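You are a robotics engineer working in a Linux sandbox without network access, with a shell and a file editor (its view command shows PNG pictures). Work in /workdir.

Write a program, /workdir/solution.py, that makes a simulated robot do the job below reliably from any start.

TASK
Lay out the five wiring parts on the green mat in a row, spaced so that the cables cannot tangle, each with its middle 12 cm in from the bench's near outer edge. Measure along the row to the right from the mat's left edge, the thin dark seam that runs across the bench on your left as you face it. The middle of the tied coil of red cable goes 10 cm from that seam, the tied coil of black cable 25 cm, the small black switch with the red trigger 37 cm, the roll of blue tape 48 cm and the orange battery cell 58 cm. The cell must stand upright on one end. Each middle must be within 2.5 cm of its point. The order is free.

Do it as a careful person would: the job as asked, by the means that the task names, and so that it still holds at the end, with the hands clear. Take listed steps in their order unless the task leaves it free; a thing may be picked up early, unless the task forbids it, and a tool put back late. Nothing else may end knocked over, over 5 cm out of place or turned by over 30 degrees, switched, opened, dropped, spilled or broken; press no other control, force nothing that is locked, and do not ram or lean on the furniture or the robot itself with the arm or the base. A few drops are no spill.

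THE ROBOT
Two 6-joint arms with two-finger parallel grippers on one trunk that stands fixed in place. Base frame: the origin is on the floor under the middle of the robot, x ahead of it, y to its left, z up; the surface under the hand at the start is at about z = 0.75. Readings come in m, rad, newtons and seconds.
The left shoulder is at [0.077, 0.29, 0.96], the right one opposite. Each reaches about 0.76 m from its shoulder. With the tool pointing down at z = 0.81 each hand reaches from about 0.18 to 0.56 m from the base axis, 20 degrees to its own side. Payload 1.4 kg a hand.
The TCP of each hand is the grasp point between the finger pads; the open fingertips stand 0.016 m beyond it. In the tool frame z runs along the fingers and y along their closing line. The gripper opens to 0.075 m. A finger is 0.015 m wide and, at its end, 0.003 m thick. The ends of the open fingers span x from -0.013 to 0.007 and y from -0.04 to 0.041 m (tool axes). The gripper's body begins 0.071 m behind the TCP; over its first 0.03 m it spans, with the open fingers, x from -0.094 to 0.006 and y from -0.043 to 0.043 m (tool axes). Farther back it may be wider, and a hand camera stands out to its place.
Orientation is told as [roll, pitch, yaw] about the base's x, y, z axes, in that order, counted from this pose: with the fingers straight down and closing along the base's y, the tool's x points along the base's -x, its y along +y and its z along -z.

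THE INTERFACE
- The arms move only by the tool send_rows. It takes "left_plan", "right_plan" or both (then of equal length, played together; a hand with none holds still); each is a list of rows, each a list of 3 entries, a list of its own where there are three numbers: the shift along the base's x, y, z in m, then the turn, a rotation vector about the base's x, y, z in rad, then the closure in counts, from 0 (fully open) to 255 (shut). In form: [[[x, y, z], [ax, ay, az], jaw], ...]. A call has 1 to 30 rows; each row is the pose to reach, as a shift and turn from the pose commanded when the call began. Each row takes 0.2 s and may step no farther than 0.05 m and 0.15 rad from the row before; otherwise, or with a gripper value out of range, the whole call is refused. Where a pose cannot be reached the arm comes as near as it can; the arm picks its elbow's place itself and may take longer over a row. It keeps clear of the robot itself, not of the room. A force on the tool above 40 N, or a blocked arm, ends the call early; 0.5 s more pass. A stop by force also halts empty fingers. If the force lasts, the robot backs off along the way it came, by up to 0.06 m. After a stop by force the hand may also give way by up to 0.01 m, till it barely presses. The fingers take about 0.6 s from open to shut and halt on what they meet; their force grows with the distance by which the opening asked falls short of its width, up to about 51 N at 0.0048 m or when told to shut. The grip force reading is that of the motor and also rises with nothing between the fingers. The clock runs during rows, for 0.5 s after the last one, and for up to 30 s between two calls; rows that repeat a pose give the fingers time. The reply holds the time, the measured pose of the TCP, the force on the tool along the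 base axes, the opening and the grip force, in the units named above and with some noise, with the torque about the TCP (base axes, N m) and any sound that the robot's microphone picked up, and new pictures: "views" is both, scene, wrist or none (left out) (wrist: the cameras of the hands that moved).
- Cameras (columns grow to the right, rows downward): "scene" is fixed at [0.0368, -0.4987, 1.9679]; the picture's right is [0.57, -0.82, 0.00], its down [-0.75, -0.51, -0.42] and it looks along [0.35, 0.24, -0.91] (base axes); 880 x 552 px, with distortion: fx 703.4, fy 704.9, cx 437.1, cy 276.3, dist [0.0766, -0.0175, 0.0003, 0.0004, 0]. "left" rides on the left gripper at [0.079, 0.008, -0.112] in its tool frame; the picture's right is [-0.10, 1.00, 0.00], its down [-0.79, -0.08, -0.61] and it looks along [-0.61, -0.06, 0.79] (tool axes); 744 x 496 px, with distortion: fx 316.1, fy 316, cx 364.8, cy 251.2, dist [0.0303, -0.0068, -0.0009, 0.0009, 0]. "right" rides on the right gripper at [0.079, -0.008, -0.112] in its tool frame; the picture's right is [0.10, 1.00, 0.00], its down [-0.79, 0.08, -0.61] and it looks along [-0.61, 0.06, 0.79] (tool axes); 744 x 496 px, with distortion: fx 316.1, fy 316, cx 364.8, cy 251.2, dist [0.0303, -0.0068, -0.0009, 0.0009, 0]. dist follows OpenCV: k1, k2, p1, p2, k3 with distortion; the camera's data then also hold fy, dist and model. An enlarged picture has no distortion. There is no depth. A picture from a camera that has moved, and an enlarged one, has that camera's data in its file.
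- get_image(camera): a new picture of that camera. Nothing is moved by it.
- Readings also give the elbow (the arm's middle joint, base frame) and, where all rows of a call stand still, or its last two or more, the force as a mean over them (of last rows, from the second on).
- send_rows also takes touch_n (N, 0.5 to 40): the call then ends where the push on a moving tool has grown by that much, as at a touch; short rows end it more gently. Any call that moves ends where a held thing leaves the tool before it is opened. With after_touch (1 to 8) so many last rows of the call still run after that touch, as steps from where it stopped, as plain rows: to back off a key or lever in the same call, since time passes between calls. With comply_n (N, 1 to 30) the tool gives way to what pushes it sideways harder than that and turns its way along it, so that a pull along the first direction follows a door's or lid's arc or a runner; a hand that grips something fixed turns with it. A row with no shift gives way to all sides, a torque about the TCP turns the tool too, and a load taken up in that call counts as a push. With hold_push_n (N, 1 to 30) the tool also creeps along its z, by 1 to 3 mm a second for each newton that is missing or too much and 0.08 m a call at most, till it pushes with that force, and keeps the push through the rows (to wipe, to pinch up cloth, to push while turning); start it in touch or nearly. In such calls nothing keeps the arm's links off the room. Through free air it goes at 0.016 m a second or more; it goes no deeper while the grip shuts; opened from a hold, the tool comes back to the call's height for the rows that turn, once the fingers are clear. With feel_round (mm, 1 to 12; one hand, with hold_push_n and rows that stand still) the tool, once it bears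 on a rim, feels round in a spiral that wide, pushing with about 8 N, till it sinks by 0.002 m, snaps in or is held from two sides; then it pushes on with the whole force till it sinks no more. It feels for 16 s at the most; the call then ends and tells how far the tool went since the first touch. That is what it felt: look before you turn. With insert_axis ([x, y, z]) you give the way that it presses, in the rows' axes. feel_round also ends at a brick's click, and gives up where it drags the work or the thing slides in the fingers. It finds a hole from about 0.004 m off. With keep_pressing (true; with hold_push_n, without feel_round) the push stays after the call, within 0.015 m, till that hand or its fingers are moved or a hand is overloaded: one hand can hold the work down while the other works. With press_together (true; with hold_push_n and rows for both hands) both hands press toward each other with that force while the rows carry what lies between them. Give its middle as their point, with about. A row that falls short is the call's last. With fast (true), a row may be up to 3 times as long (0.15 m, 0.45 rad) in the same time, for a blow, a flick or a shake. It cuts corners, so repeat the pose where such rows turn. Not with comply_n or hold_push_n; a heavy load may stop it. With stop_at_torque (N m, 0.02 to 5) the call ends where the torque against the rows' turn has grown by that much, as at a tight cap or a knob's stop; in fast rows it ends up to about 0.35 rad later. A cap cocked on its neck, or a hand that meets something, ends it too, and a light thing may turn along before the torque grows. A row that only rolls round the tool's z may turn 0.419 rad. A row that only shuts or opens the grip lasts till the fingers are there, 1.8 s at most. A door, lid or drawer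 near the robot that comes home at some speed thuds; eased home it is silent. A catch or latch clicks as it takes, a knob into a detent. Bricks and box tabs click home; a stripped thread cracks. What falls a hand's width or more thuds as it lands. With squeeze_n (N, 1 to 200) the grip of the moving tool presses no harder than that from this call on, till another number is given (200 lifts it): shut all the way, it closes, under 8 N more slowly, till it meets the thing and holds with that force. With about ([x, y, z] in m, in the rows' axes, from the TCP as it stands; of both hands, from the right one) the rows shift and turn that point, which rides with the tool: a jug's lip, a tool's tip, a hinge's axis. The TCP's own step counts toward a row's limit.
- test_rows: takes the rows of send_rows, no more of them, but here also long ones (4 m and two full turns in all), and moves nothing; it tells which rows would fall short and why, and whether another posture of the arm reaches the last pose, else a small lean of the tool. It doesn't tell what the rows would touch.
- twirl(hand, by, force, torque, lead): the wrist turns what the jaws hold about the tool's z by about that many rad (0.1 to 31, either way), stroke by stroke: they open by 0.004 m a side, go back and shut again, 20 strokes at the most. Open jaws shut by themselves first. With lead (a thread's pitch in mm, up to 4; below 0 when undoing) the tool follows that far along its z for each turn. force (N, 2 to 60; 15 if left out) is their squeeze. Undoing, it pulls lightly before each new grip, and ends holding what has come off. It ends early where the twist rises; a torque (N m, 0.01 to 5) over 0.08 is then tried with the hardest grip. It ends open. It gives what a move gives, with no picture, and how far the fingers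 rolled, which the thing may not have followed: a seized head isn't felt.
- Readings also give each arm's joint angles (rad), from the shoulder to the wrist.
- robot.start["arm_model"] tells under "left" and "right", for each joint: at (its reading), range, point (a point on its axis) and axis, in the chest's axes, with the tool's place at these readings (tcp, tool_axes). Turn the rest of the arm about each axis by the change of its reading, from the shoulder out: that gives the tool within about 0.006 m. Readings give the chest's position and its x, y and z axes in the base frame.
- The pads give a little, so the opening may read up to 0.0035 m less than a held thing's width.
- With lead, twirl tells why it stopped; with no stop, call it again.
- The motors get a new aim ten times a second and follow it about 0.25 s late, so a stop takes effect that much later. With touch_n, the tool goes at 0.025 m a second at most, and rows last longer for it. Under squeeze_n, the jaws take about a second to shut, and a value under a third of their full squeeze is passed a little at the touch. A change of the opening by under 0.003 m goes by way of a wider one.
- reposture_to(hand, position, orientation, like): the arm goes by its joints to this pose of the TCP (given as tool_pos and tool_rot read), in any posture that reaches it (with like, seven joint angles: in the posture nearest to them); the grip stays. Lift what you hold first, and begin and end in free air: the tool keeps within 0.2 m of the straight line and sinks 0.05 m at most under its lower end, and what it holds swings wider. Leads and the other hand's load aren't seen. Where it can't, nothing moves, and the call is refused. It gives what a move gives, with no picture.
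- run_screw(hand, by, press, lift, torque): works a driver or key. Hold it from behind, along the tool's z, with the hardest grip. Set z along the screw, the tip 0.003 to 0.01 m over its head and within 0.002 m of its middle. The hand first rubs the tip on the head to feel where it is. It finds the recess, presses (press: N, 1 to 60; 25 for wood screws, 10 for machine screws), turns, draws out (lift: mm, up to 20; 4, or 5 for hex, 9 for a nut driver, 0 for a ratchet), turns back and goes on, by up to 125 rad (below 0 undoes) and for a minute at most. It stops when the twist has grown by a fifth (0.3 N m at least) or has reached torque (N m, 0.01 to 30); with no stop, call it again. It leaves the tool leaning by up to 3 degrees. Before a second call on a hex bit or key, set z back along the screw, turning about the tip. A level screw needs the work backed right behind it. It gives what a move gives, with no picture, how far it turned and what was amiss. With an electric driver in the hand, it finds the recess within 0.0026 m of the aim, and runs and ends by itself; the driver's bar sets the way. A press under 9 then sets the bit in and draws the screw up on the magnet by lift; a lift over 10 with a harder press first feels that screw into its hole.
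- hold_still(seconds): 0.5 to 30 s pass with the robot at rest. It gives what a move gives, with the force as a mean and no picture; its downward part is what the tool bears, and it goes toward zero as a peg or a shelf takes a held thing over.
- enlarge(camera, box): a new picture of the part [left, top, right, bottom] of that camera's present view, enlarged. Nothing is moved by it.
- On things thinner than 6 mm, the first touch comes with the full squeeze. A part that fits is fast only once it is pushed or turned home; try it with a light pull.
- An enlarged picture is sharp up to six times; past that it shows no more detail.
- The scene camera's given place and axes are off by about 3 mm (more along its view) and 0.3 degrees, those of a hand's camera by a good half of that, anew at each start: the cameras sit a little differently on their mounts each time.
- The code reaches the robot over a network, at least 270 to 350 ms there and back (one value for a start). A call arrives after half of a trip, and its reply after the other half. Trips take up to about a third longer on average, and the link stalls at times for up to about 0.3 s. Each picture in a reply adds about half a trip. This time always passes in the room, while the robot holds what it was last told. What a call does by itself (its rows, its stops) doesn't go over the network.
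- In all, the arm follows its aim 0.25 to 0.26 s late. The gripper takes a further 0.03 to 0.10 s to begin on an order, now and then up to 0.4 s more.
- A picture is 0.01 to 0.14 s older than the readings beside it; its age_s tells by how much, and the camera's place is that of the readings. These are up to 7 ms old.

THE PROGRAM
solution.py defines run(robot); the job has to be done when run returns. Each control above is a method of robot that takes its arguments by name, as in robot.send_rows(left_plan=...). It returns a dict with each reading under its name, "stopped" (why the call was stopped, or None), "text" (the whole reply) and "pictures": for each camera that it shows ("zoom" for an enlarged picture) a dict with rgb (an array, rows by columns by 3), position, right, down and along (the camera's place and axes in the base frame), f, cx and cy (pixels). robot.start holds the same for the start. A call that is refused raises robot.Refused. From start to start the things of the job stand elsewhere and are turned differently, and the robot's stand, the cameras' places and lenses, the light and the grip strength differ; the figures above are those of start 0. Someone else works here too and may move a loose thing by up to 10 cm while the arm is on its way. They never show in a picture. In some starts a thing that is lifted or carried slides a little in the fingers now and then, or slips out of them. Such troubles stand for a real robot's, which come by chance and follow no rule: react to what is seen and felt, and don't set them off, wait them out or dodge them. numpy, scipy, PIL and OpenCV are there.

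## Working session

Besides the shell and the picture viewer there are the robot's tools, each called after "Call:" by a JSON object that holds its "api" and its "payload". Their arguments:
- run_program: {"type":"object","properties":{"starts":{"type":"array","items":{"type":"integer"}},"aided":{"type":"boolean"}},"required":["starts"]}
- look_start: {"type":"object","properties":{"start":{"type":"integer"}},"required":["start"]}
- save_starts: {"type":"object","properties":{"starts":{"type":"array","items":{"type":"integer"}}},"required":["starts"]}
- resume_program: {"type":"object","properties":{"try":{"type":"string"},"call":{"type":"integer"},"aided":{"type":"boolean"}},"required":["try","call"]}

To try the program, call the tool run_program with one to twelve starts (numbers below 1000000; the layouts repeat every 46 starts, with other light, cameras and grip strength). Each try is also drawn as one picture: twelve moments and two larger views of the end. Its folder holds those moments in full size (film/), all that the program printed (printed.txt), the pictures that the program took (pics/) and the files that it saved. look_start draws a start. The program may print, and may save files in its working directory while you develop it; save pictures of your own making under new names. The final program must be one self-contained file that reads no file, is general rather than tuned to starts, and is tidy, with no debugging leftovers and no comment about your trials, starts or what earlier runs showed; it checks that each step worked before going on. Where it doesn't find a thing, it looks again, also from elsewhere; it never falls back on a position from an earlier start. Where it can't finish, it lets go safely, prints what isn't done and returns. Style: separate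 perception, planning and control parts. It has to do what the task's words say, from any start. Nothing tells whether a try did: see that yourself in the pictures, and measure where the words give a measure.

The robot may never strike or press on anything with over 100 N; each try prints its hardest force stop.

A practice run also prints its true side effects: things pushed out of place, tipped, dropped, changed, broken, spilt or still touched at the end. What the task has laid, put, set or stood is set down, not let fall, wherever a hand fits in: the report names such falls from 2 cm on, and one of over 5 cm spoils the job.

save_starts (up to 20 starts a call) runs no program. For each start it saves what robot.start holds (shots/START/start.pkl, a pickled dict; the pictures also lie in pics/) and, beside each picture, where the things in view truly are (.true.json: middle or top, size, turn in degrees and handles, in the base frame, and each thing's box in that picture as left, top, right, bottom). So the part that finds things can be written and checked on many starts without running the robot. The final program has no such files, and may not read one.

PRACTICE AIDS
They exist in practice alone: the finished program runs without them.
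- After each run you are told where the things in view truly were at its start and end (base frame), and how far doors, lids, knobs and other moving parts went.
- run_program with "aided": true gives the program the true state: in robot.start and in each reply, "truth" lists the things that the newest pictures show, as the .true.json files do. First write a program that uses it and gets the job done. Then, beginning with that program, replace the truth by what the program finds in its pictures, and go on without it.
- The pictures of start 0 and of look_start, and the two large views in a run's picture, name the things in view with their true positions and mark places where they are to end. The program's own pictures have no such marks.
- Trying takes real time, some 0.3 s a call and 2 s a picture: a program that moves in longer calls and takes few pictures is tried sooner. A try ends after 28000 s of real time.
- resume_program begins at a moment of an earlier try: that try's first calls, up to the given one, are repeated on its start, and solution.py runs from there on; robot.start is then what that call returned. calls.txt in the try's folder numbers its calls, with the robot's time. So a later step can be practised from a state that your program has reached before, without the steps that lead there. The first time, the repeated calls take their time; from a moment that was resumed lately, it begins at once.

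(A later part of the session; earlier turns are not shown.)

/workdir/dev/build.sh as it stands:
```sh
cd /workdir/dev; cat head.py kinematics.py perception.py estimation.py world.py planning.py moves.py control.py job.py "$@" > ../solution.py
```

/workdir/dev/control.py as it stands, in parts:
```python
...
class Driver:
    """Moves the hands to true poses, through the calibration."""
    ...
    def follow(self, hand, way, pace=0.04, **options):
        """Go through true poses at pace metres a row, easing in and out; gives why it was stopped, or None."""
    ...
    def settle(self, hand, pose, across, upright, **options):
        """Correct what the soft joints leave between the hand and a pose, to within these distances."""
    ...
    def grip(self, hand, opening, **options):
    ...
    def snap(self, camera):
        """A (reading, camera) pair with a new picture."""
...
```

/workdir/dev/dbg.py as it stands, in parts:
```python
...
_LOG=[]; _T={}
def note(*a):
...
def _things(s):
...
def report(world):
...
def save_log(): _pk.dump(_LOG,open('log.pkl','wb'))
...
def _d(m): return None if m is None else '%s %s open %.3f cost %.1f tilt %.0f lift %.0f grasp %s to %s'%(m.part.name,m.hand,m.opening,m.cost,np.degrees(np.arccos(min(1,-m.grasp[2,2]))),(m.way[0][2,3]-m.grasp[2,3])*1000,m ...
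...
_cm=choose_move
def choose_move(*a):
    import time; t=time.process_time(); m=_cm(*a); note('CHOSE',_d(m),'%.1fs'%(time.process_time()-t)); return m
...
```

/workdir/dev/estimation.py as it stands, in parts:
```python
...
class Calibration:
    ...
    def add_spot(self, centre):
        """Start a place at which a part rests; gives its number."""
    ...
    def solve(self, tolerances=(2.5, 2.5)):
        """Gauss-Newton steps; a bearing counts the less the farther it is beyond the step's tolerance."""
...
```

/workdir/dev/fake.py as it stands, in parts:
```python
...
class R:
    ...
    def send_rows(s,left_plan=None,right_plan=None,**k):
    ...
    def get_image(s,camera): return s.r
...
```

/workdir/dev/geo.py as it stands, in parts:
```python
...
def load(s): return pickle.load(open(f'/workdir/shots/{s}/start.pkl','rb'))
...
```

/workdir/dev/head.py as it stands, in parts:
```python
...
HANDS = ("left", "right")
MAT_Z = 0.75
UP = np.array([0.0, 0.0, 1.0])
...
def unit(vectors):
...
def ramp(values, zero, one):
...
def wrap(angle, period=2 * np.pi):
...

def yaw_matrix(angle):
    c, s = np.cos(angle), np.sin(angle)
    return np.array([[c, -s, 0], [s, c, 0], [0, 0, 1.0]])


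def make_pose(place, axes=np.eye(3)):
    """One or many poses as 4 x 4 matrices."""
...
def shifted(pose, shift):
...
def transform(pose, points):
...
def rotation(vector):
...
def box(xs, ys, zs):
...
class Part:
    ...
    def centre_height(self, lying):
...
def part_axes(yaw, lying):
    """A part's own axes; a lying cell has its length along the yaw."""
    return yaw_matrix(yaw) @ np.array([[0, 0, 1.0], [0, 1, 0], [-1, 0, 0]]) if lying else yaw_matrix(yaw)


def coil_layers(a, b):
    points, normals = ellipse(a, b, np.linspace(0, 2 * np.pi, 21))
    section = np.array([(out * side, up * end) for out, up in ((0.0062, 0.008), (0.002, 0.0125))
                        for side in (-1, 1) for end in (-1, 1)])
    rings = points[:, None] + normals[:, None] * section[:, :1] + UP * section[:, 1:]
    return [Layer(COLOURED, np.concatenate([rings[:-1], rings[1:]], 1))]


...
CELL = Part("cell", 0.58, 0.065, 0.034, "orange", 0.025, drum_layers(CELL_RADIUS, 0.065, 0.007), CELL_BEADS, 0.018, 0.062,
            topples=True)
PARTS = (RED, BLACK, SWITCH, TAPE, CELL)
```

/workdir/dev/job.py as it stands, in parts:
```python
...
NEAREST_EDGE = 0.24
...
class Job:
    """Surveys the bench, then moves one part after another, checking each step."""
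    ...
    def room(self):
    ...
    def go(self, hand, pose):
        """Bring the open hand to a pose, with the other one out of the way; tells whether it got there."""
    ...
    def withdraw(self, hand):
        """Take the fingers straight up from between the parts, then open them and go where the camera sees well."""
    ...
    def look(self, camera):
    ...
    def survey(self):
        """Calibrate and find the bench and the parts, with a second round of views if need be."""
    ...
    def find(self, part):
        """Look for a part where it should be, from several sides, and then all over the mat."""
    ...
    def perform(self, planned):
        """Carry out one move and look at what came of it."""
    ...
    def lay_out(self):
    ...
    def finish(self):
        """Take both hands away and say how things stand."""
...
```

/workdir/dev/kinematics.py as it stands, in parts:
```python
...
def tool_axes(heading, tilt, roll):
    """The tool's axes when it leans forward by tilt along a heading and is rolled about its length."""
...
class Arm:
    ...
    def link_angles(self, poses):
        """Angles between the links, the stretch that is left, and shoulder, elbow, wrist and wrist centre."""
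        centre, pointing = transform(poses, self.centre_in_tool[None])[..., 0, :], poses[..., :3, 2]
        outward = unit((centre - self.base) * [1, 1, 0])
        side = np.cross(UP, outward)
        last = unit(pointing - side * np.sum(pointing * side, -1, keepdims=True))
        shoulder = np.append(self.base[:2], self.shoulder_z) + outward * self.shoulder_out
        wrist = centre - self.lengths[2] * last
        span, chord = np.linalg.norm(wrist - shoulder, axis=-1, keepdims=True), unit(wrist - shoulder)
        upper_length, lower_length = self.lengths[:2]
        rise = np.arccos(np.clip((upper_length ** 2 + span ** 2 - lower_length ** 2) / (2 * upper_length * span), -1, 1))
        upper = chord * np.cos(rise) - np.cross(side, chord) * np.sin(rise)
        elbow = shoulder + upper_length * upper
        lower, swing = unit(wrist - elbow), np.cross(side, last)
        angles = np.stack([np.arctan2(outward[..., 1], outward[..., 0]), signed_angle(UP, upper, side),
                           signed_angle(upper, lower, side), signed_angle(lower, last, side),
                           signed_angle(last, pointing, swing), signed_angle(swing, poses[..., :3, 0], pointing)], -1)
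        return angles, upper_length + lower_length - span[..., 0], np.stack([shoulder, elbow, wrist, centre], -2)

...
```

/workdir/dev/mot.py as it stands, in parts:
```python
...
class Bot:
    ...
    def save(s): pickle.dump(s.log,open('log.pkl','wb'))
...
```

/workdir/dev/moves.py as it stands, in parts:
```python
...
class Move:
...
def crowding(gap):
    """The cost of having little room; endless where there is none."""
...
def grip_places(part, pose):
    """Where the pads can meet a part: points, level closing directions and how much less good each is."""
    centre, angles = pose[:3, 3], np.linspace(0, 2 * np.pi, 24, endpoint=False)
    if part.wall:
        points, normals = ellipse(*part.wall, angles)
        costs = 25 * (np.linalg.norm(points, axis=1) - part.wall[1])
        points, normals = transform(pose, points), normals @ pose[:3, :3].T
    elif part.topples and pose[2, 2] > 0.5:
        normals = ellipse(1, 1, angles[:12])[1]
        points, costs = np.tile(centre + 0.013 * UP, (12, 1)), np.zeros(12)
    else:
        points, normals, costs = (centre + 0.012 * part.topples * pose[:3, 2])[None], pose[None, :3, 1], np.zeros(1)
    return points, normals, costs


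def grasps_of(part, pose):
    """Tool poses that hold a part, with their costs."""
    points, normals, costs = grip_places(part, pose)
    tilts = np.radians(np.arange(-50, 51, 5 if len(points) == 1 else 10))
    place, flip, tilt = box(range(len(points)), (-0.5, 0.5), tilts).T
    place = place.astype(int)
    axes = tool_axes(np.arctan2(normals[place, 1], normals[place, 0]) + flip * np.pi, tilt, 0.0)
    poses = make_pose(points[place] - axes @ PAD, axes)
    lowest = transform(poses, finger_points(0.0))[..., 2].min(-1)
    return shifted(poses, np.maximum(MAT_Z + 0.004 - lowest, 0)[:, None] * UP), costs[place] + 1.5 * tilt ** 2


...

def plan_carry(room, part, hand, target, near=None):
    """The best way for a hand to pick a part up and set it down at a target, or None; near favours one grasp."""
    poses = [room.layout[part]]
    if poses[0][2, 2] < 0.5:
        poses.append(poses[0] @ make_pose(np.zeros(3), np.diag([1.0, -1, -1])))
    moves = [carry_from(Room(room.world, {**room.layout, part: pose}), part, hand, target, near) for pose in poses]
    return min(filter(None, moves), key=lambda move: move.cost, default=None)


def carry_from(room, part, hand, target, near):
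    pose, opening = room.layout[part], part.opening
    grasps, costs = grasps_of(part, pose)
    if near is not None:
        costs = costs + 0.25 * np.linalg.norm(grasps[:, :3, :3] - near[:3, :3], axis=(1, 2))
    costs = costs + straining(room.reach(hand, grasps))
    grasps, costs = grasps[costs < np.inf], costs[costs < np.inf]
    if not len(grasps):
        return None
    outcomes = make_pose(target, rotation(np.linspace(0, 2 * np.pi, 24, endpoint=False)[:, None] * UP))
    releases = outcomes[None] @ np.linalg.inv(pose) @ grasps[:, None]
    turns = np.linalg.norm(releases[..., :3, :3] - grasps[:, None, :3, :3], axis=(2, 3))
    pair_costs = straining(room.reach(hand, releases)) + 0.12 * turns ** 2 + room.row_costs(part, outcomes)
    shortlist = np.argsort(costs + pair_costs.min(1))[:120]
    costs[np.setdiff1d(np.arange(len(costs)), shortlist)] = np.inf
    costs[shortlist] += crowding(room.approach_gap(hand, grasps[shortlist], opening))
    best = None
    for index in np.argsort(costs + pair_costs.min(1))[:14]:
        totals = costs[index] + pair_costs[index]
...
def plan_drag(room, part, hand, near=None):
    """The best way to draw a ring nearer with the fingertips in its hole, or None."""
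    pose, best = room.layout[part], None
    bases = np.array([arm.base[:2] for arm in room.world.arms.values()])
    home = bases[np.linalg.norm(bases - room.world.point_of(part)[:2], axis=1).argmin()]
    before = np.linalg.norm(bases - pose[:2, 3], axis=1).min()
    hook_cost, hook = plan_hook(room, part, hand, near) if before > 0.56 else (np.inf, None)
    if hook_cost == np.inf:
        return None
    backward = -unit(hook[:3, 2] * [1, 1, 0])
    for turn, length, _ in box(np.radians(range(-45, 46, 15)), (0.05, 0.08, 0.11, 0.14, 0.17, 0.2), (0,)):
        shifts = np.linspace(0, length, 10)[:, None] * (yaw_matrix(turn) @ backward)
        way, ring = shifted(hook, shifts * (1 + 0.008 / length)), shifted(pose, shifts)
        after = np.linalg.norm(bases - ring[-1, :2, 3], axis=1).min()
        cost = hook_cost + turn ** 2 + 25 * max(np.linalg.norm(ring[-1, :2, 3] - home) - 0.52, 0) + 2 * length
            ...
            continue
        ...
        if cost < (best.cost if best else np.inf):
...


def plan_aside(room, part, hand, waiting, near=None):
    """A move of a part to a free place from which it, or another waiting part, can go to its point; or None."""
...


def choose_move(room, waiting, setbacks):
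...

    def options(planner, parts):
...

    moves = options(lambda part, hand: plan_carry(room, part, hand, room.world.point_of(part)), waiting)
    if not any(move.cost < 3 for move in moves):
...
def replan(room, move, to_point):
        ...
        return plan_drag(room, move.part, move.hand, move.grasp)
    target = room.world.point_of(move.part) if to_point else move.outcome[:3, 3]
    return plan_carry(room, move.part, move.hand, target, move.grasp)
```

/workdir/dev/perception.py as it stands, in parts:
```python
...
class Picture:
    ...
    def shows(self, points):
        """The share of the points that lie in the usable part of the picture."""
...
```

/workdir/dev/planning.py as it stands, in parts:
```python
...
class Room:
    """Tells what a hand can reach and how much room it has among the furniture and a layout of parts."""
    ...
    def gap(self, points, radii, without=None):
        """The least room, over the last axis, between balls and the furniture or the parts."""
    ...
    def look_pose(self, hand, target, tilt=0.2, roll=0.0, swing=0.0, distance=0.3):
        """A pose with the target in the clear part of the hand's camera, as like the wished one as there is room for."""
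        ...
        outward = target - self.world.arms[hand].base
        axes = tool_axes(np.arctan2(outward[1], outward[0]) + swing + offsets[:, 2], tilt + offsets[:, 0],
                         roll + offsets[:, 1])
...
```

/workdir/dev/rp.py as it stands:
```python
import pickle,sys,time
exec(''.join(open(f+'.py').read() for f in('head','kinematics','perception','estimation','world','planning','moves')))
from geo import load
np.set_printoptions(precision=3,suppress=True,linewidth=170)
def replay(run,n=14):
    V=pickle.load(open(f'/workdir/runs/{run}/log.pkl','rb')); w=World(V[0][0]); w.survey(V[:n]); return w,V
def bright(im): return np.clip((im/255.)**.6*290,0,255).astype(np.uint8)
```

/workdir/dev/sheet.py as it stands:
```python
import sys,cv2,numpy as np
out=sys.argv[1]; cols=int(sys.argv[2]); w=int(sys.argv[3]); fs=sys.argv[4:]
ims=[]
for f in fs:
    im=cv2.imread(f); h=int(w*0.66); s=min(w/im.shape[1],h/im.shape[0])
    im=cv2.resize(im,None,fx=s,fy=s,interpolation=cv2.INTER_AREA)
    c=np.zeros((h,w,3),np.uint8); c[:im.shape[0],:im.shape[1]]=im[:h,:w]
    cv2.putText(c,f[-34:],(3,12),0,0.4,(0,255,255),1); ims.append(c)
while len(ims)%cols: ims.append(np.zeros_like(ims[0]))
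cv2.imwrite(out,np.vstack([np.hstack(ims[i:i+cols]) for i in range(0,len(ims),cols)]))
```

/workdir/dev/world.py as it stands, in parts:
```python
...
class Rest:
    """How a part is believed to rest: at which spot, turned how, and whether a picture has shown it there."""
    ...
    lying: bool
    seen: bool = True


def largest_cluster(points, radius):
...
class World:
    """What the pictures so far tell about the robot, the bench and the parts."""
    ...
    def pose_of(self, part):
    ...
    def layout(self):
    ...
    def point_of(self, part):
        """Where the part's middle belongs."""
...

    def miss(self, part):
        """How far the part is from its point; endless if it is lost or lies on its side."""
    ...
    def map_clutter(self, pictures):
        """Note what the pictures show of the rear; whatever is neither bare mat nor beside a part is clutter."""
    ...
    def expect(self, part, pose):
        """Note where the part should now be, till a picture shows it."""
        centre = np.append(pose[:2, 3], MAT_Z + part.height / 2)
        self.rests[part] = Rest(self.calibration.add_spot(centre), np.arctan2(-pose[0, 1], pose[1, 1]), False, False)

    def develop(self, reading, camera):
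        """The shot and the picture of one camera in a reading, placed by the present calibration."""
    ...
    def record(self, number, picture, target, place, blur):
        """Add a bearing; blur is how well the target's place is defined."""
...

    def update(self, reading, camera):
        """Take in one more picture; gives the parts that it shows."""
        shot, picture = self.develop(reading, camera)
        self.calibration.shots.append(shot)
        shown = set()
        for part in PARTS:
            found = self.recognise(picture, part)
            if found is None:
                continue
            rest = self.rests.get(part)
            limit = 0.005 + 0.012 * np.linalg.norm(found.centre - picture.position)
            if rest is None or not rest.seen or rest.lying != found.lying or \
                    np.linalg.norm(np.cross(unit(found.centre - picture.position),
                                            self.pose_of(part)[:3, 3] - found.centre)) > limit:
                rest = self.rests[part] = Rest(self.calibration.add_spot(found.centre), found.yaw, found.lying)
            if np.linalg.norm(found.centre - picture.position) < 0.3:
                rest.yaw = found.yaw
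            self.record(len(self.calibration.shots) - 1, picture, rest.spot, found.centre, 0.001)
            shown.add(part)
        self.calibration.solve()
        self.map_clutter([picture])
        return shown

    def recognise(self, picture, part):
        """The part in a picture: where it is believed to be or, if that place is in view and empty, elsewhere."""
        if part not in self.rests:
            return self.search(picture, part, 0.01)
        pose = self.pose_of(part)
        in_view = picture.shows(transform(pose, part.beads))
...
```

View /tmp/cell.png

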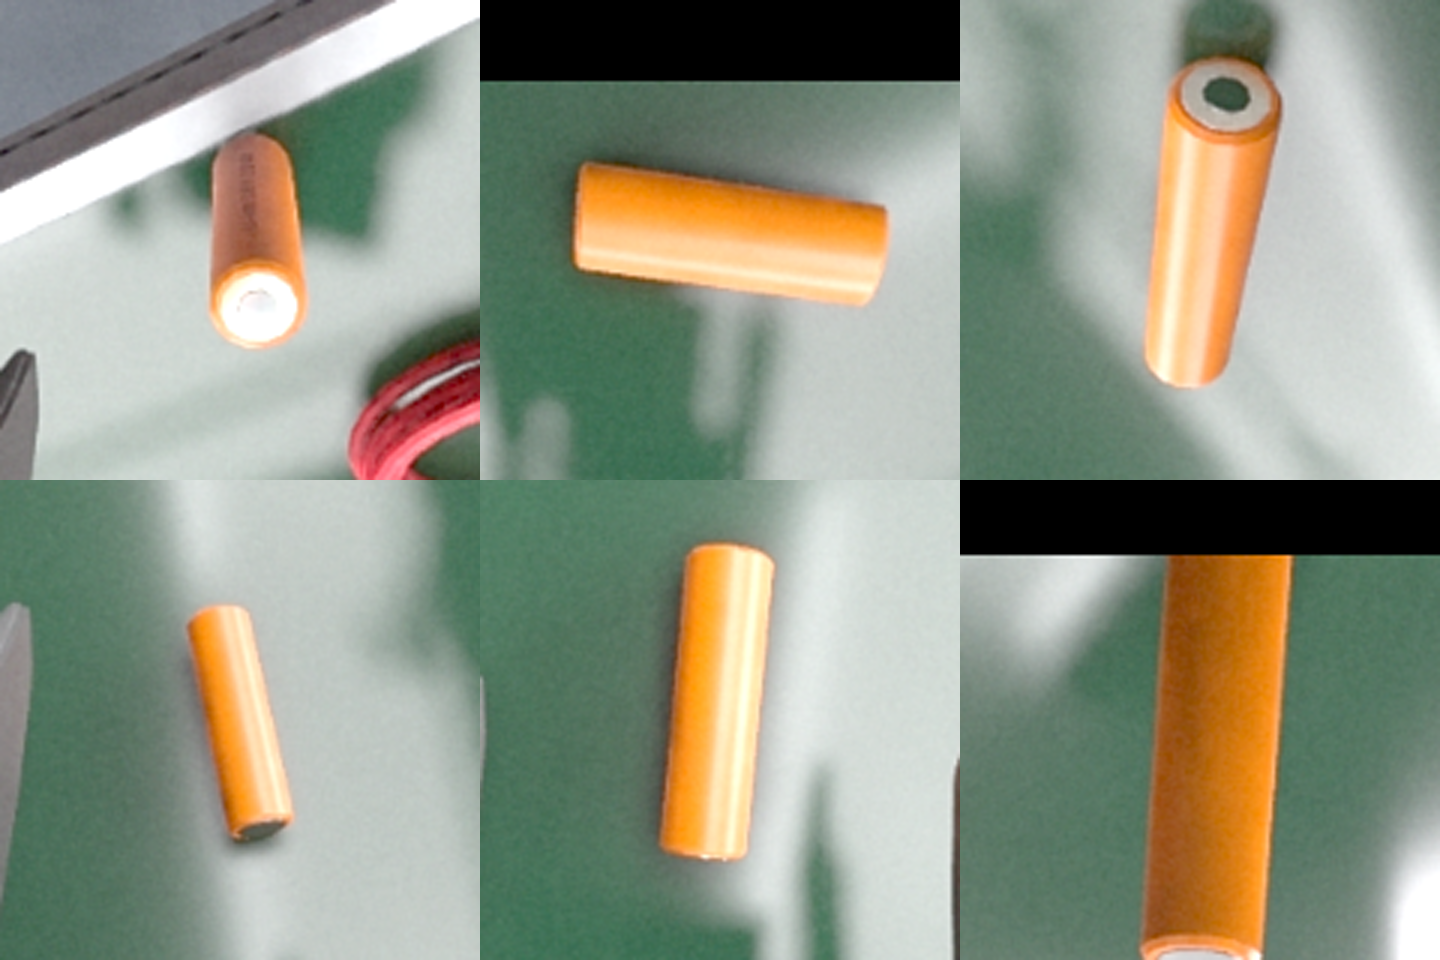

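```bash
cd /workdir; sed -n 56,82p runs/010_start4/calls.txt | tr '\n' ';'
cat > solution.py <<'E'
import numpy as np, pickle
from PIL import Image
def run(robot):
    r=robot.start
    print(r['right_tool_pos'],r['right_tool_rot'],r['right_grip_width'],r['right_grasp_force'])
    z=robot.get_image(camera='right'); Image.fromarray(np.asarray(z['pictures']['right']['rgb'])).save('h0.png')
    print([t for t in z.get('truth',[]) if 'cell' in t['name']])
    for k in range(4):
        rows=[[[0.025*(i+1)/6,-0.107*(i+1)/6,0],[0,0,0],255] for i in range(6)]
        r=robot.send_rows(right_plan=rows,views='wrist')
        Image.fromarray(np.asarray(r['pictures']['right']['rgb'])).save(f'h{k+1}.png')
        print(r['t'],r['right_tool_pos'],r['right_grip_width'],r['right_grasp_force'],r['stopped'],[(t['centre'],t['tilt']) for t in r.get('truth',[]) if 'cell' in t['name']])
    r=robot.hold_still(seconds=8); print(r['right_grip_width'],r['stopped'])
E
```

```text
56 109.4 s send_rows;57 111.6 s send_rows;58 113.1 s send_rows;59 114.9 s send_rows;60 115.9 s send_rows;61 117.5 s send_rows;62 117.8 s get_image;63 123.8 s send_rows;64 128.8 s send_rows;65 129.2 s get_image;66 131.2 s send_rows;67 132.2 s send_rows;68 134.5 s send_rows;69 135.5 s send_rows;70 138.5 s send_rows;71 139.9 s send_rows;72 141.0 s send_rows;73 146.9 s send_rows;74 148.5 s send_rows;75 150.6 s send_rows;76 151.6 s send_rows;77 151.9 s get_image;78 156.2 s send_rows;79 156.5 s get_image;80 158.9 s send_rows;81 161.3 s send_rows;82 164.5 s send_rows;
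```

Call:
{"api": "resume_program", "payload": {"try": "010_start4", "call": 72, "aided": true}}

```text
start 4: the program ran to its end; ended at 160 s after 6 calls; force stops 0; side effects: stock cell is still touched; picture: runs/011_start4/film.png
truly, at the start (base frame, m): trigger switch middle [0.272, -0.341, 0.76], turned 101.0 degrees; yellow line second back mat top [0.5, -0.316, 0.75], turned 90.0 degrees; lithium cell middle [0.272, 0.112, 0.783], turned -107.0 degrees; tied cable hank middle [0.526, 0.208, 0.765], turned 90.0 degrees; tied cable hank middle [0.689, 0.111, 0.765], turned 90.0 degrees; masking tape middle [0.641, -0.158, 0.76], turned -77.0 degrees; switch trigger middle [0.263, -0.309, 0.76], slid to -0.0 (shut 0.0, open 0.007)
truly, at the end (base frame, m): trigger switch middle [0.372, -0.098, 0.759], turned 120.0 degrees; yellow line second back mat top [0.5, -0.316, 0.75], turned 90.0 degrees; lithium cell middle [0.367, -0.3, 0.809], turned -108.0 degrees; tied cable hank middle [0.373, 0.163, 0.765], turned 73.0 degrees; tied cable hank middle [0.689, 0.111, 0.765], turned 90.0 degrees; masking tape middle [0.641, -0.158, 0.76], turned -77.0 degrees; switch trigger middle [0.353, -0.071, 0.759], slid to -0.0 (shut 0.0, open 0.007); green harness wire middle [0.385, 0.454, 0.752]; green harness wire middle [0.526, 0.519, 0.752]; green harness wire middle [0.511, 0.365, 0.752]
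truly, parts that move: switch trigger slides from 0 (shut) to 7 (open) mm: -0 at the start, -0 to -0 on the way, -0 at the end
[0.266, 0.1231, 0.817] [0.028, -0.002, -0.539] 0.0174 24.9
[{'name': 'lithium cell', 'centre': [0.272, 0.111, 0.795], 'size': [0.018, 0.018, 0.065], 'yaw': -108.0, 'tilt': 2, 'foot_top_z': [0.762, 0.827]}]
143.7 [0.2918, 0.0188, 0.8212] 0.0174 24.5 None [([0.296, 0.009, 0.801], 2)]
146.0 [0.3173, -0.0891, 0.8234] 0.0174 24.8 None [([0.319, -0.096, 0.806], 3)]
148.4 [0.341, -0.1945, 0.8225] 0.0174 24.6 None [([0.341, -0.198, 0.806], 4)]
150.9 [0.3659, -0.3014, 0.8272] 0.0174 25.1 None [([0.367, -0.3, 0.809], 3)]
0.0174 None
```

```bash
cd /workdir; python3 dev/sheet.py /tmp/h.png 2 700 runs/011_start4/h0.png runs/011_start4/h4.png && echo ok
```

```text
ok
```

View /tmp/h.png

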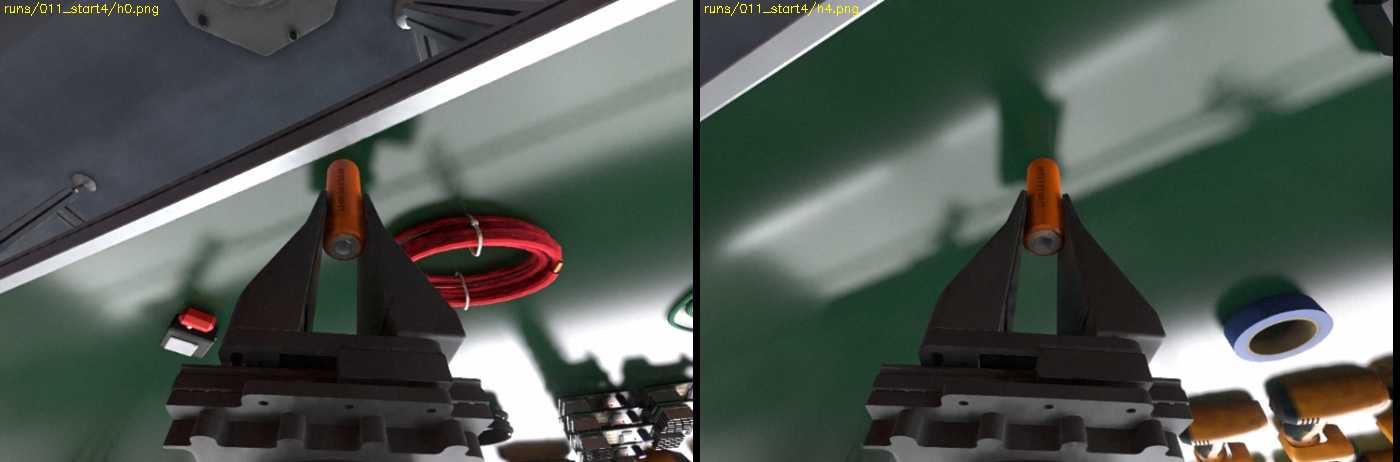

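```bash
cd /workdir/dev; cat > res.py <<'E'


def resumed_job(robot,name,n=14):
    V=_pk.load(open(f'/workdir/runs/{name}/log.pkl','rb'))
    V=[v for v in V if v[0]['t']<=robot.start['t']]
    job=Job.__new__(Job); job.world=World(V[0][0]); job.driver=Driver(robot,job.world); job.views=V[:n]
    job.parked=set(); job.setbacks=dict.fromkeys(PARTS,0)
    job.world.calibration["bench"][0]=NEAREST_EDGE
    job.world.survey(V[:n])
    for v in V[n:]: job.world.update(*v)
    _LOG.extend(V)
    for v in V: _things(v[0])
    report(job.world)
    return job
E
cat > e11.py <<'E'

def run(robot):
    job=resumed_job(robot,'010_start4')
    job.parked={'left'}
    if CELL not in job.world.rests or not job.world.rests[CELL].lying: job.find(CELL)
    pose=job.world.pose_of(CELL); c=pose[:3,3]
    out=c-job.world.arms['right'].base; a0=np.arctan2(out[1],out[0])
    for sign in (1,-1):
        sw=wrap(np.arctan2(sign*pose[1,2],sign*pose[0,2])-a0)
        for tilt,roll,d,ds in ((0.4,0,0.22,0),(0.2,0,0.2,0.4),(0.6,0,0.25,-0.4),(0.6,1.5,0.22,0),(0.6,-1.5,0.22,0),(0.9,3.1,0.22,0)):
            p=job.room().look_pose('right',c,tilt,roll,sw+ds,d)
            note('wish',sign,sw,tilt,roll,p is not None)
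            if p is not None and job.go('right',p): job.look('right')
    save_log()
E
sh build.sh dbg.py res.py e11.py; cd ..; python3 -c "exec(open('solution.py').read())"
```

```text
(no output)
```

Call:
{"api": "resume_program", "payload": {"try": "010_start4", "call": 77, "aided": true}}

```text
start 4: the program ran to its end; ended at 243 s after 33 calls; force stops 0; side effects: lithium cell was let fall 2 cm into its place; picture: runs/012_start4/film.png
truly, at the start (base frame, m): trigger switch middle [0.272, -0.341, 0.76], turned 101.0 degrees; yellow line second back mat top [0.5, -0.316, 0.75], turned 90.0 degrees; lithium cell middle [0.272, 0.112, 0.783], turned -107.0 degrees; tied cable hank middle [0.526, 0.208, 0.765], turned 90.0 degrees; tied cable hank middle [0.689, 0.111, 0.765], turned 90.0 degrees; masking tape middle [0.641, -0.158, 0.76], turned -77.0 degrees; switch trigger middle [0.263, -0.309, 0.76], slid to -0.0 (shut 0.0, open 0.007)
truly, at the end (base frame, m): trigger switch middle [0.372, -0.098, 0.759], turned 120.0 degrees; yellow line second back mat top [0.5, -0.316, 0.75], turned 90.0 degrees; lithium cell middle [0.37, -0.307, 0.782], turned -108.0 degrees; tied cable hank middle [0.373, 0.163, 0.765], turned 73.0 degrees; tied cable hank middle [0.689, 0.111, 0.765], turned 90.0 degrees; masking tape middle [0.641, -0.158, 0.76], turned -77.0 degrees; switch trigger middle [0.353, -0.071, 0.759], slid to -0.0 (shut 0.0, open 0.007); green harness wire middle [0.385, 0.454, 0.752]; green harness wire middle [0.526, 0.519, 0.752]; green harness wire middle [0.511, 0.365, 0.752]
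truly, parts that move: switch trigger slides from 0 (shut) to 7 (open) mm: -0 at the start, -0 to -0 on the way, -0 at the end
```

```bash
cd /workdir/dev; cat > t24.py <<'E'
exec(open('rp.py').read())
w,V=replay('010_start4')
rng=np.random.default_rng(0)
import sys
for edge in (0.25,0.35):
  w.calibration['bench'][0]=edge; w.clutter_distance[:]=1
  for seam in (0.27,0.46):
    w.calibration['bench'][1]=seam
    ok=[];s=''
    for k in range(14):
        c=np.array([edge+rng.uniform(0.03,0.22),rng.uniform(-0.35,0.2),MAT_Z+0.009]); yaw=rng.uniform(-np.pi,np.pi)
        lay={CELL:make_pose(c,part_axes(yaw,True))}
        room=Room(w,lay); t=time.time()
        ms=[carry_from(room,CELL,h,w.point_of(CELL),None) for h in HANDS]
        co=min([m.cost for m in ms if m],default=np.inf)
        if co==np.inf:
            ms=[carry_from(room,CELL,h,np.array([c[0],c[1],MAT_Z+.0325]),None) for h in HANDS]
            s+=' (%.2f %.2f %d inplace %.1f)'%(c[0],c[1],np.degrees(yaw),min([m.cost for m in ms if m],default=np.inf))
        else: s+=' %.1f'%co
    print(edge,seam,s)
E
python3 t24.py
```

```text
0.25 0.27  3.3 3.4 (0.40 0.05 15 inplace inf) 3.2 3.0 3.3 3.0 3.3 3.2 5.0 1.9 3.0 4.0 3.0
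0.25 0.46  3.0 (0.45 -0.23 44 inplace inf) 3.2 3.0 3.1 3.3 3.2 3.7 3.0 1.9 (0.36 0.18 0 inplace inf) 2.0 2.3 3.2
0.35 0.27  (0.46 0.05 76 inplace 2.4) 4.0 (0.56 0.18 -174 inplace 3.5) (0.54 0.19 164 inplace 3.5) (0.41 0.18 140 inplace 3.7) 3.0 (0.53 0.16 -84 inplace inf) 2.3 (0.39 0.05 41 inplace 3.3) 3.4 3.2 3.1 3.2 3.0
0.35 0.46  3.1 (0.43 -0.03 19 inplace inf) 3.2 (0.46 0.10 45 inplace inf) (0.56 -0.15 18 inplace inf) 3.0 3.2 3.0 3.4 (0.50 -0.20 72 inplace inf) 2.0 3.6 2.8 2.0
```

```bash
cd /workdir/dev; python3 - <<'E'
import re
def sub(f,a,b,n=1):
    s=open(f).read(); assert s.count(a)>=1,(f,a); open(f,'w').write(s.replace(a,b) if n==0 else s.replace(a,b,n))
sub('moves.py','''def plan_carry(room, part, hand, target, near=None):
    """The best way for a hand to pick a part up and set it down at a target, or None; near favours one grasp."""
    poses = [room.layout[part]]
    if poses[0][2, 2] < 0.5:
        poses.append(poses[0] @ make_pose(np.zeros(3), np.diag([1.0, -1, -1])))
    moves = [carry_from(Room(room.world, {**room.layout, part: pose}), part, hand, target, near) for pose in poses]
    return min(filter(None, moves), key=lambda move: move.cost, default=None)


def carry_from(room, part, hand, target, near):
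''','''def turned_at(place, axes=np.eye(3), spread=np.pi):
    """Poses at one place that differ by turns about the vertical, up to spread either way."""
    return make_pose(place, rotation(np.arange(-spread, spread, np.pi / 12)[:, None] * UP) @ axes)


def plan_to_point(room, part, hand, near=None):
    """A carry of a part to its point, or None. A fallen cell is stood on its top end only as a last resort."""
    pose, outcomes = room.layout[part], turned_at(room.world.point_of(part))
    move = plan_carry(room, part, hand, outcomes, near)
    if move is None and is_lying(pose):
        reversed_pose = pose @ np.diag([1.0, -1, -1, 1])
        move = plan_carry(Room(room.world, {**room.layout, part: reversed_pose}), part, hand, outcomes, near)
        if move:
            move.cost += 15
    return move


def plan_carry(room, part, hand, outcomes, near=None):
    """The best way to pick a part up and set it down in one of these poses, or None; near favours one grasp."""
''')
sub('moves.py','''    outcomes = make_pose(target, rotation(np.linspace(0, 2 * np.pi, 24, endpoint=False)[:, None] * UP))
''','')
sub('moves.py','''    elif part.topples and pose[2, 2] > 0.5:''','''    elif part.topples and not is_lying(pose):''')
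s=open('moves.py').read()
a=s.index('def plan_aside'); b=s.index('def choose_move')
s=s[:a]+'''def plan_aside(room, part, hand, waiting):
    """A move of a part to a free place from which it, or another waiting part, can go to its point; or None."""
    world, start = room.world, room.layout[part][:3, 3]
    grid = box(np.arange(0.06, 0.31, 0.04), np.arange(-0.8, 0.0, 0.04), (start[2] - MAT_Z,))
    places = transform(world.calibration.bench, grid)
    home = world.nearest_base(world.point_of(part))
    costs = 2 * np.linalg.norm(places - start, axis=1)
    costs += 2 * crowding(room.gap(places[:, None], part.radius + 0.01, part))
    for base in (world.arms[hand].base, home):
        costs += 10 * np.maximum(np.linalg.norm((places - base)[:, :2], axis=1) - 0.45, 0)
    for other in set(PARTS) - {part}:
        apart = np.linalg.norm(places - world.point_of(other), axis=1) - part.radius - other.radius
        costs += 3 * ramp(apart, 0.04, -0.01)
    costs[np.linalg.norm(places - start, axis=1) < 0.05] = np.inf
    for index in np.argsort(costs)[:min(6, np.isfinite(costs).sum())]:
        outcomes = turned_at(places[index])
        if is_lying(room.layout[part]):
            outcomes = turned_at(places[index], part_axes(heading_of(home - places[index]), True), np.pi / 3)
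        move = plan_carry(room, part, hand, outcomes)
        if move is None:
            continue
        after = Room(world, {**room.layout, part: move.outcome})
        if any(plan_to_point(after, other, name) for other in waiting for name in HANDS):
            move.cost += costs[index]
            return move
    return None


'''+s[b:]
s=s.replace("moves = options(lambda part, hand: plan_carry(room, part, hand, room.world.point_of(part)), waiting)","moves = options(lambda part, hand: plan_to_point(room, part, hand), waiting)")
s=s.replace('''    target = room.world.point_of(move.part) if to_point else move.outcome[:3, 3]
    return plan_carry(room, move.part, move.hand, target, move.grasp)
''','''    if to_point:
        return plan_to_point(room, move.part, move.hand, move.grasp)
    outcomes = turned_at(move.outcome[:3, 3], move.outcome[:3, :3], np.pi / 6)
    return plan_carry(room, move.part, move.hand, outcomes, move.grasp)
''')
s=s.replace('''    home = bases[np.linalg.norm(bases - room.world.point_of(part)[:2], axis=1).argmin()]
''','''    home = room.world.nearest_base(room.world.point_of(part))[:2]
''')
s=s.replace("tool_axes(np.arctan2(outward[1], outward[0]) + swing","tool_axes(heading_of(outward) + swing").replace("np.arctan2(normals[place, 1], normals[place, 0])","heading_of(normals[place])")
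open('moves.py','w').write(s)
sub('planning.py',"np.arctan2(outward[1], outward[0])","heading_of(outward)")
sub('kinematics.py',"np.arctan2(outward[..., 1], outward[..., 0])","heading_of(outward)")
sub('head.py','''def yaw_matrix(angle):''','''def heading_of(vectors):
    return np.arctan2(vectors[..., 1], vectors[..., 0])


def yaw_matrix(angle):''')
sub('head.py','''def coil_layers(a, b):''','''def is_lying(pose):
    return bool(abs(pose[2, 2]) < 0.25)


def coil_layers(a, b):''')
sub('head.py','''"""A part's own axes; a lying cell has its length along the yaw."""''','''"""A part's own axes; a lying cell has its top end along the yaw."""''')
sub('world.py','''    seen: bool = True
''','''    seen: bool = True
    ends_told: bool = False
''')
sub('world.py','''    def miss(self, part):''','''    def nearest_base(self, place):
        return min((arm.base for arm in self.arms.values()), key=lambda base: np.linalg.norm((base - place)[:2]))

    def miss(self, part):''')
sub('world.py','''        centre = np.append(pose[:2, 3], MAT_Z + part.height / 2)
        self.rests[part] = Rest(self.calibration.add_spot(centre), np.arctan2(-pose[0, 1], pose[1, 1]), False, False)
''','''        lying = part.topples and is_lying(pose)
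        spot = self.calibration.add_spot(np.append(pose[:2, 3], MAT_Z + part.centre_height(lying)))
        self.rests[part] = Rest(spot, heading_of(pose[:3, 1]) - np.pi / 2, lying, seen=False, ends_told=lying)
''')
s=open('world.py').read()
a=s.index('    def update(self'); b=s.index('    def recognise')
s=s[:a]+'''    def update(self, reading, camera):
        """Take in one more picture; gives the parts that it shows."""
        shot, picture = self.develop(reading, camera)
        self.calibration.shots.append(shot)
        shown = set()
        for part in PARTS:
            found = self.recognise(picture, part)
            if found:
                self.rests[part] = self.revised_rest(part, found, picture.position)
                self.record(len(self.calibration.shots) - 1, picture, self.rests[part].spot, found.centre, 0.001)
                shown.add(part)
        self.calibration.solve()
        self.map_clutter([picture])
        return shown

    def revised_rest(self, part, found, viewpoint):
        """The part's rest after a sighting: the old one if they agree, else a new one."""
        rest = self.rests.get(part)
        if rest is None or rest.lying != found.lying:
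            return Rest(self.calibration.add_spot(found.centre), found.yaw, found.lying)
        ray, shift = found.centre - viewpoint, self.pose_of(part)[:3, 3] - found.centre
        turn = wrap(found.yaw - rest.yaw, np.pi if found.lying else 2 * np.pi)
        ends_told = rest.ends_told and abs(turn) < 0.6 and np.linalg.norm(shift) < 0.05
        if not rest.seen or np.linalg.norm(np.cross(unit(ray), shift)) > 0.005 + 0.012 * np.linalg.norm(ray):
            return Rest(self.calibration.add_spot(found.centre), rest.yaw + turn, found.lying, ends_told=ends_told)
        return Rest(rest.spot, rest.yaw + turn * (np.linalg.norm(ray) < 0.3), rest.lying, ends_told=ends_told)

'''+s[b:]
open('world.py','w').write(s)
E
grep -n "plan_carry\|plan_aside" pl*.py | head
cat > e11.py <<'E'

def run(robot):
    job=resumed_job(robot,'010_start4')
    job.parked={'left'}
    job.find(CELL)
    for place,yaw in (([0.36,-0.27,0.759],2.6),):
        m=plan_carry(job.room(),CELL,'right',turned_at(np.array(place),part_axes(yaw,True),0.3))
        note(_d(m)); job.perform(m)
    pose=job.world.pose_of(CELL); c=pose[:3,3]
    out=c-job.world.arms['right'].base; a0=np.arctan2(out[1],out[0])
    for sign in (1,-1):
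        sw=wrap(np.arctan2(sign*pose[1,2],sign*pose[0,2])-a0)
        for tilt,roll,d,ds in ((0.4,0,0.22,0),(0.2,0,0.2,0.4),(0.6,0,0.25,-0.4),(0.6,1.5,0.22,0),(0.6,-1.5,0.22,0),(0.9,3.1,0.22,0)):
            p=job.room().look_pose('right',c,tilt,roll,sw+ds,d)
            note('wish',sign,sw,tilt,roll,p is not None)
            if p is not None and job.go('right',p): job.look('right')
    job.world.rests[CELL].yaw+=0
    for place,yaw in (([0.34,-0.36,0.759],-0.6),):
        m=plan_carry(job.room(),CELL,'right',turned_at(np.array(place),part_axes(yaw,True),0.3))
        note(_d(m)); 
        if m: job.perform(m)
    pose=job.world.pose_of(CELL); c=pose[:3,3]
    out=c-job.world.arms['right'].base; a0=np.arctan2(out[1],out[0])
    for sign in (1,-1):
        sw=wrap(np.arctan2(sign*pose[1,2],sign*pose[0,2])-a0)
        for tilt,roll,d,ds in ((0.4,0,0.22,0),(0.2,0,0.2,0.4),(0.6,0,0.25,-0.4),(0.6,1.5,0.22,0)):
            p=job.room().look_pose('right',c,tilt,roll,sw+ds,d)
            note('wish',sign,sw,tilt,roll,p is not None)
            if p is not None and job.go('right',p): job.look('right')
    save_log()
    job.lay_out(); job.finish()
E
sh build.sh dbg.py res.py e11.py; cd ..; python3 -c "exec(open('solution.py').read())"; cd dev; python3 - <<'E'
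exec(open('rp.py').read())
w,V=replay('010_start4')
for v in V[14:19]: w.update(*v)
w.expect(CELL,make_pose([0.37,-0.307,0.78]))
m=plan_carry(Room(w,w.layout()),CELL,'right',turned_at(np.array([0.36,-0.27,0.759]),part_axes(2.6,True),0.3))
print(m and m.cost)
w.expect(CELL,m.outcome); print(w.pose_of(CELL),m.outcome)
m=plan_carry(Room(w,w.layout()),CELL,'right',turned_at(np.array([0.34,-0.36,0.759]),part_axes(-0.6,True),0.3))
print(m and m.cost)
w.expect(CELL,m.outcome)
m=choose_move(Room(w,w.layout()),[CELL],dict.fromkeys(PARTS,0)); print(m.cost,m.outcome)
E
```

```text
pl.py:16:        ms=[m for m in (plan_carry(room,p,h,w.point_of(p)) for h in HANDS) if m]
NoneTraceback (most recent call last):
  File "<stdin>", line 7, in <module>
AttributeError: 'NoneType' object has no attribute 'outcome'
```

```bash
cd /workdir/dev; python3 - <<'E'
exec(open('rp.py').read())
w,V=replay('010_start4')
for v in V[14:19]: w.update(*v)
w.expect(CELL,make_pose([0.37,-0.307,0.78]))
for y in np.arange(0,6.28,np.pi/6):
    w.rests[CELL].yaw=y
    m=plan_carry(Room(w,w.layout()),CELL,'right',turned_at(np.array([0.36,-0.27,0.759]),part_axes(2.6,True),0.6))
    print(y,m and m.cost)
    if m: mm=m
m=mm
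w.expect(CELL,m.outcome); print(w.pose_of(CELL),m.outcome)
m=plan_carry(Room(w,w.layout()),CELL,'right',turned_at(np.array([0.34,-0.36,0.759]),part_axes(-0.6,True),0.3))
print(m and m.cost)
w.expect(CELL,m.outcome)
m=choose_move(Room(w,w.layout()),[CELL],dict.fromkeys(PARTS,0)); print(m.cost,m.outcome)
E
```

```text
0.0 None
0.5235987755982988 None
1.0471975511965976 None
1.5707963267948966 None
2.0943951023931953 None
2.617993877991494 None
3.141592653589793 None
3.665191429188092 None
4.1887902047863905 None
4.71238898038469 None
5.235987755982988 None
5.759586531581287 NoneTraceback (most recent call last):
  File "<stdin>", line 10, in <module>
NameError: name 'mm' is not defined. Did you mean: 'm'?
```

```bash
cd /workdir/dev; python3 - <<'E'
exec(open('rp.py').read())
w,V=replay('010_start4')
for v in V[14:19]: w.update(*v)
for x in (0.31,0.37,0.43,0.48):
  s=''
  for y in np.arange(-180,180,30):
    c=np.array([x,-0.3,0.759]); room=Room(w,{CELL:make_pose(c,part_axes(np.radians(y),True))})
    m=plan_carry(room,CELL,'right',turned_at(w.point_of(CELL)))
    s+=' %d:%s'%(y,m and round(float(m.cost),1))
  print(x,s)
w.expect(CELL,make_pose([0.37,-0.307,0.78]))
for y in np.arange(0,6.28,np.pi/2):
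    w.rests[CELL].yaw=y
    m=plan_carry(Room(w,w.layout()),CELL,'right',turned_at(np.array([0.36,-0.29,0.759]),part_axes(2.6,True)))
    print(y,m and (m.cost,heading_of(m.outcome[:3,2])))
E
```

```text
0.31  -180:4.0 -150:3.3 -120:2.4 -90:3.0 -60:3.0 -30:3.0 0:3.1 30:3.0 60:3.0 90:3.0 120:2.4 150:3.3
0.37  -180:3.2 -150:3.1 -120:2.4 -90:3.0 -60:3.0 -30:3.6 0:3.9 30:3.6 60:3.0 90:3.0 120:2.4 150:3.1
0.43  -180:3.2 -150:3.1 -120:2.4 -90:3.0 -60:3.3 -30:None 0:None 30:None 60:3.2 90:3.0 120:2.4 150:3.1
0.48  -180:3.2 -150:3.1 -120:2.4 -90:3.0 -60:None -30:None 0:None 30:None 60:None 90:3.0 120:2.5 150:3.1
0.0 None
1.5707963267948966 None
3.141592653589793 None
4.71238898038469 None
```

```bash
cd /workdir/dev; sed -i 's/m=plan_carry(job.room(),CELL,.right.,turned_at(np.array(place),part_axes(yaw,True),0.3))/m=plan_carry(job.room(),CELL,"right",turned_at(np.array(place),part_axes(yaw,True),1.0 if yaw>0 else 0.3))/' e11.py; sh build.sh dbg.py res.py e11.py; sed -i 's/np.arange(-50, 51, 5 if/np.arange(-60, 61, 5 if/' ../solution.py; python3 - <<'E'
exec(open('../solution.py').read().split('import pickle as _pk')[0])
import pickle
V=pickle.load(open(f'/workdir/runs/010_start4/log.pkl','rb')); w=World(V[0][0]); w.survey(V[:14])
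for v in V[14:19]: w.update(*v)
w.expect(CELL,make_pose([0.37,-0.307,0.78]))
for y in np.arange(0,6.28,np.pi/2):
    w.rests[CELL].yaw=y
    m=plan_carry(Room(w,w.layout()),CELL,'right',turned_at(np.array([0.36,-0.27,0.759]),part_axes(2.6,True),1.0))
    print(y,m and (m.cost,heading_of(m.outcome[:3,2])))
E
```

```text
0.0 None
1.5707963267948966 None
3.141592653589793 None
4.71238898038469 None
```

```bash
cd /workdir/dev; cat > e11.py <<'E'

def views(job,wishes):
    pose=job.world.pose_of(CELL); c=pose[:3,3]
    out=c-job.world.arms['right'].base; a0=np.arctan2(out[1],out[0])
    for sign in (1,-1):
        sw=wrap(np.arctan2(sign*pose[1,2],sign*pose[0,2])-a0)
        for tilt,roll,d,ds in wishes:
            p=job.room().look_pose('right',c,tilt,roll,sw+ds,d)
            note('wish',sign,sw,tilt,roll,p is not None)
            if p is not None and job.go('right',p): job.look('right')
def run(robot):
    job=resumed_job(robot,'010_start4')
    job.parked={'left'}
    job.find(CELL)
    c=job.world.pose_of(CELL)[:3,3]
    p=make_pose([c[0]-0.035,c[1],0.82],tool_axes(0.,0.,0.))
    job.go('right',shifted(p,0.05*UP)); job.driver.grip('right',0.0); job.driver.follow('right',[p],0.015); job.driver.settle('right',p,0.002,0.003)
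    job.driver.follow('right',[shifted(p,[0.035,0,0])],0.005); job.withdraw('right'); job.find(CELL)
    views(job,((0.4,0,0.22,0),(0.2,0,0.2,0.4),(0.6,0,0.25,-0.4),(0.6,1.5,0.22,0),(-0.9,0,0.2,3.1)))
    t=[t for t in job.driver.snap('right')[0]['truth'] if 'cell' in t['name']]; note(t)
    rest=job.world.rests[CELL]; rest.yaw=wrap(rest.yaw,np.pi); rest.ends_told=True
    m=choose_move(job.room(),[CELL],job.setbacks); job.perform(m)
    if job.world.rests[CELL].lying: views(job,((0.4,0,0.22,0),(0.2,0,0.2,0.4),(0.6,0,0.25,-0.4)))
    save_log()
    job.lay_out(); job.finish()
E
sh build.sh dbg.py res.py e11.py; cd ..; python3 -c "exec(open('solution.py').read())"
```

```text
(no output)
```

Call:
{"api": "resume_program", "payload": {"try": "010_start4", "call": 77, "aided": true}}

```text
start 4: the program ran to its end; ended at 443 s after 141 calls; force stops 0; side effects: none; picture: runs/013_start4/film.png
truly, at the start (base frame, m): trigger switch middle [0.272, -0.341, 0.76], turned 101.0 degrees; yellow line second back mat top [0.5, -0.316, 0.75], turned 90.0 degrees; lithium cell middle [0.272, 0.112, 0.783], turned -107.0 degrees; tied cable hank middle [0.526, 0.208, 0.765], turned 90.0 degrees; tied cable hank middle [0.689, 0.111, 0.765], turned 90.0 degrees; masking tape middle [0.641, -0.158, 0.76], turned -77.0 degrees; switch trigger middle [0.263, -0.309, 0.76], slid to -0.0 (shut 0.0, open 0.007)
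truly, at the end (base frame, m): trigger switch middle [0.372, -0.098, 0.759], turned 120.0 degrees; yellow line second back mat top [0.5, -0.316, 0.75], turned 90.0 degrees; lithium cell middle [0.373, -0.314, 0.782], turned -26.0 degrees; tied cable hank middle [0.373, 0.163, 0.765], turned 73.0 degrees; tied cable hank middle [0.374, 0.015, 0.765], turned 148.0 degrees; masking tape middle [0.375, -0.213, 0.76], turned -82.0 degrees; green harness wire middle [0.385, 0.454, 0.752]; green harness wire middle [0.526, 0.519, 0.752]; green harness wire middle [0.511, 0.365, 0.752]
truly, parts that move: switch trigger slides from 0 (shut) to 7 (open) mm: -0 at the start, -0 to -0 on the way, -0 at the end
All five parts are at their points.
```

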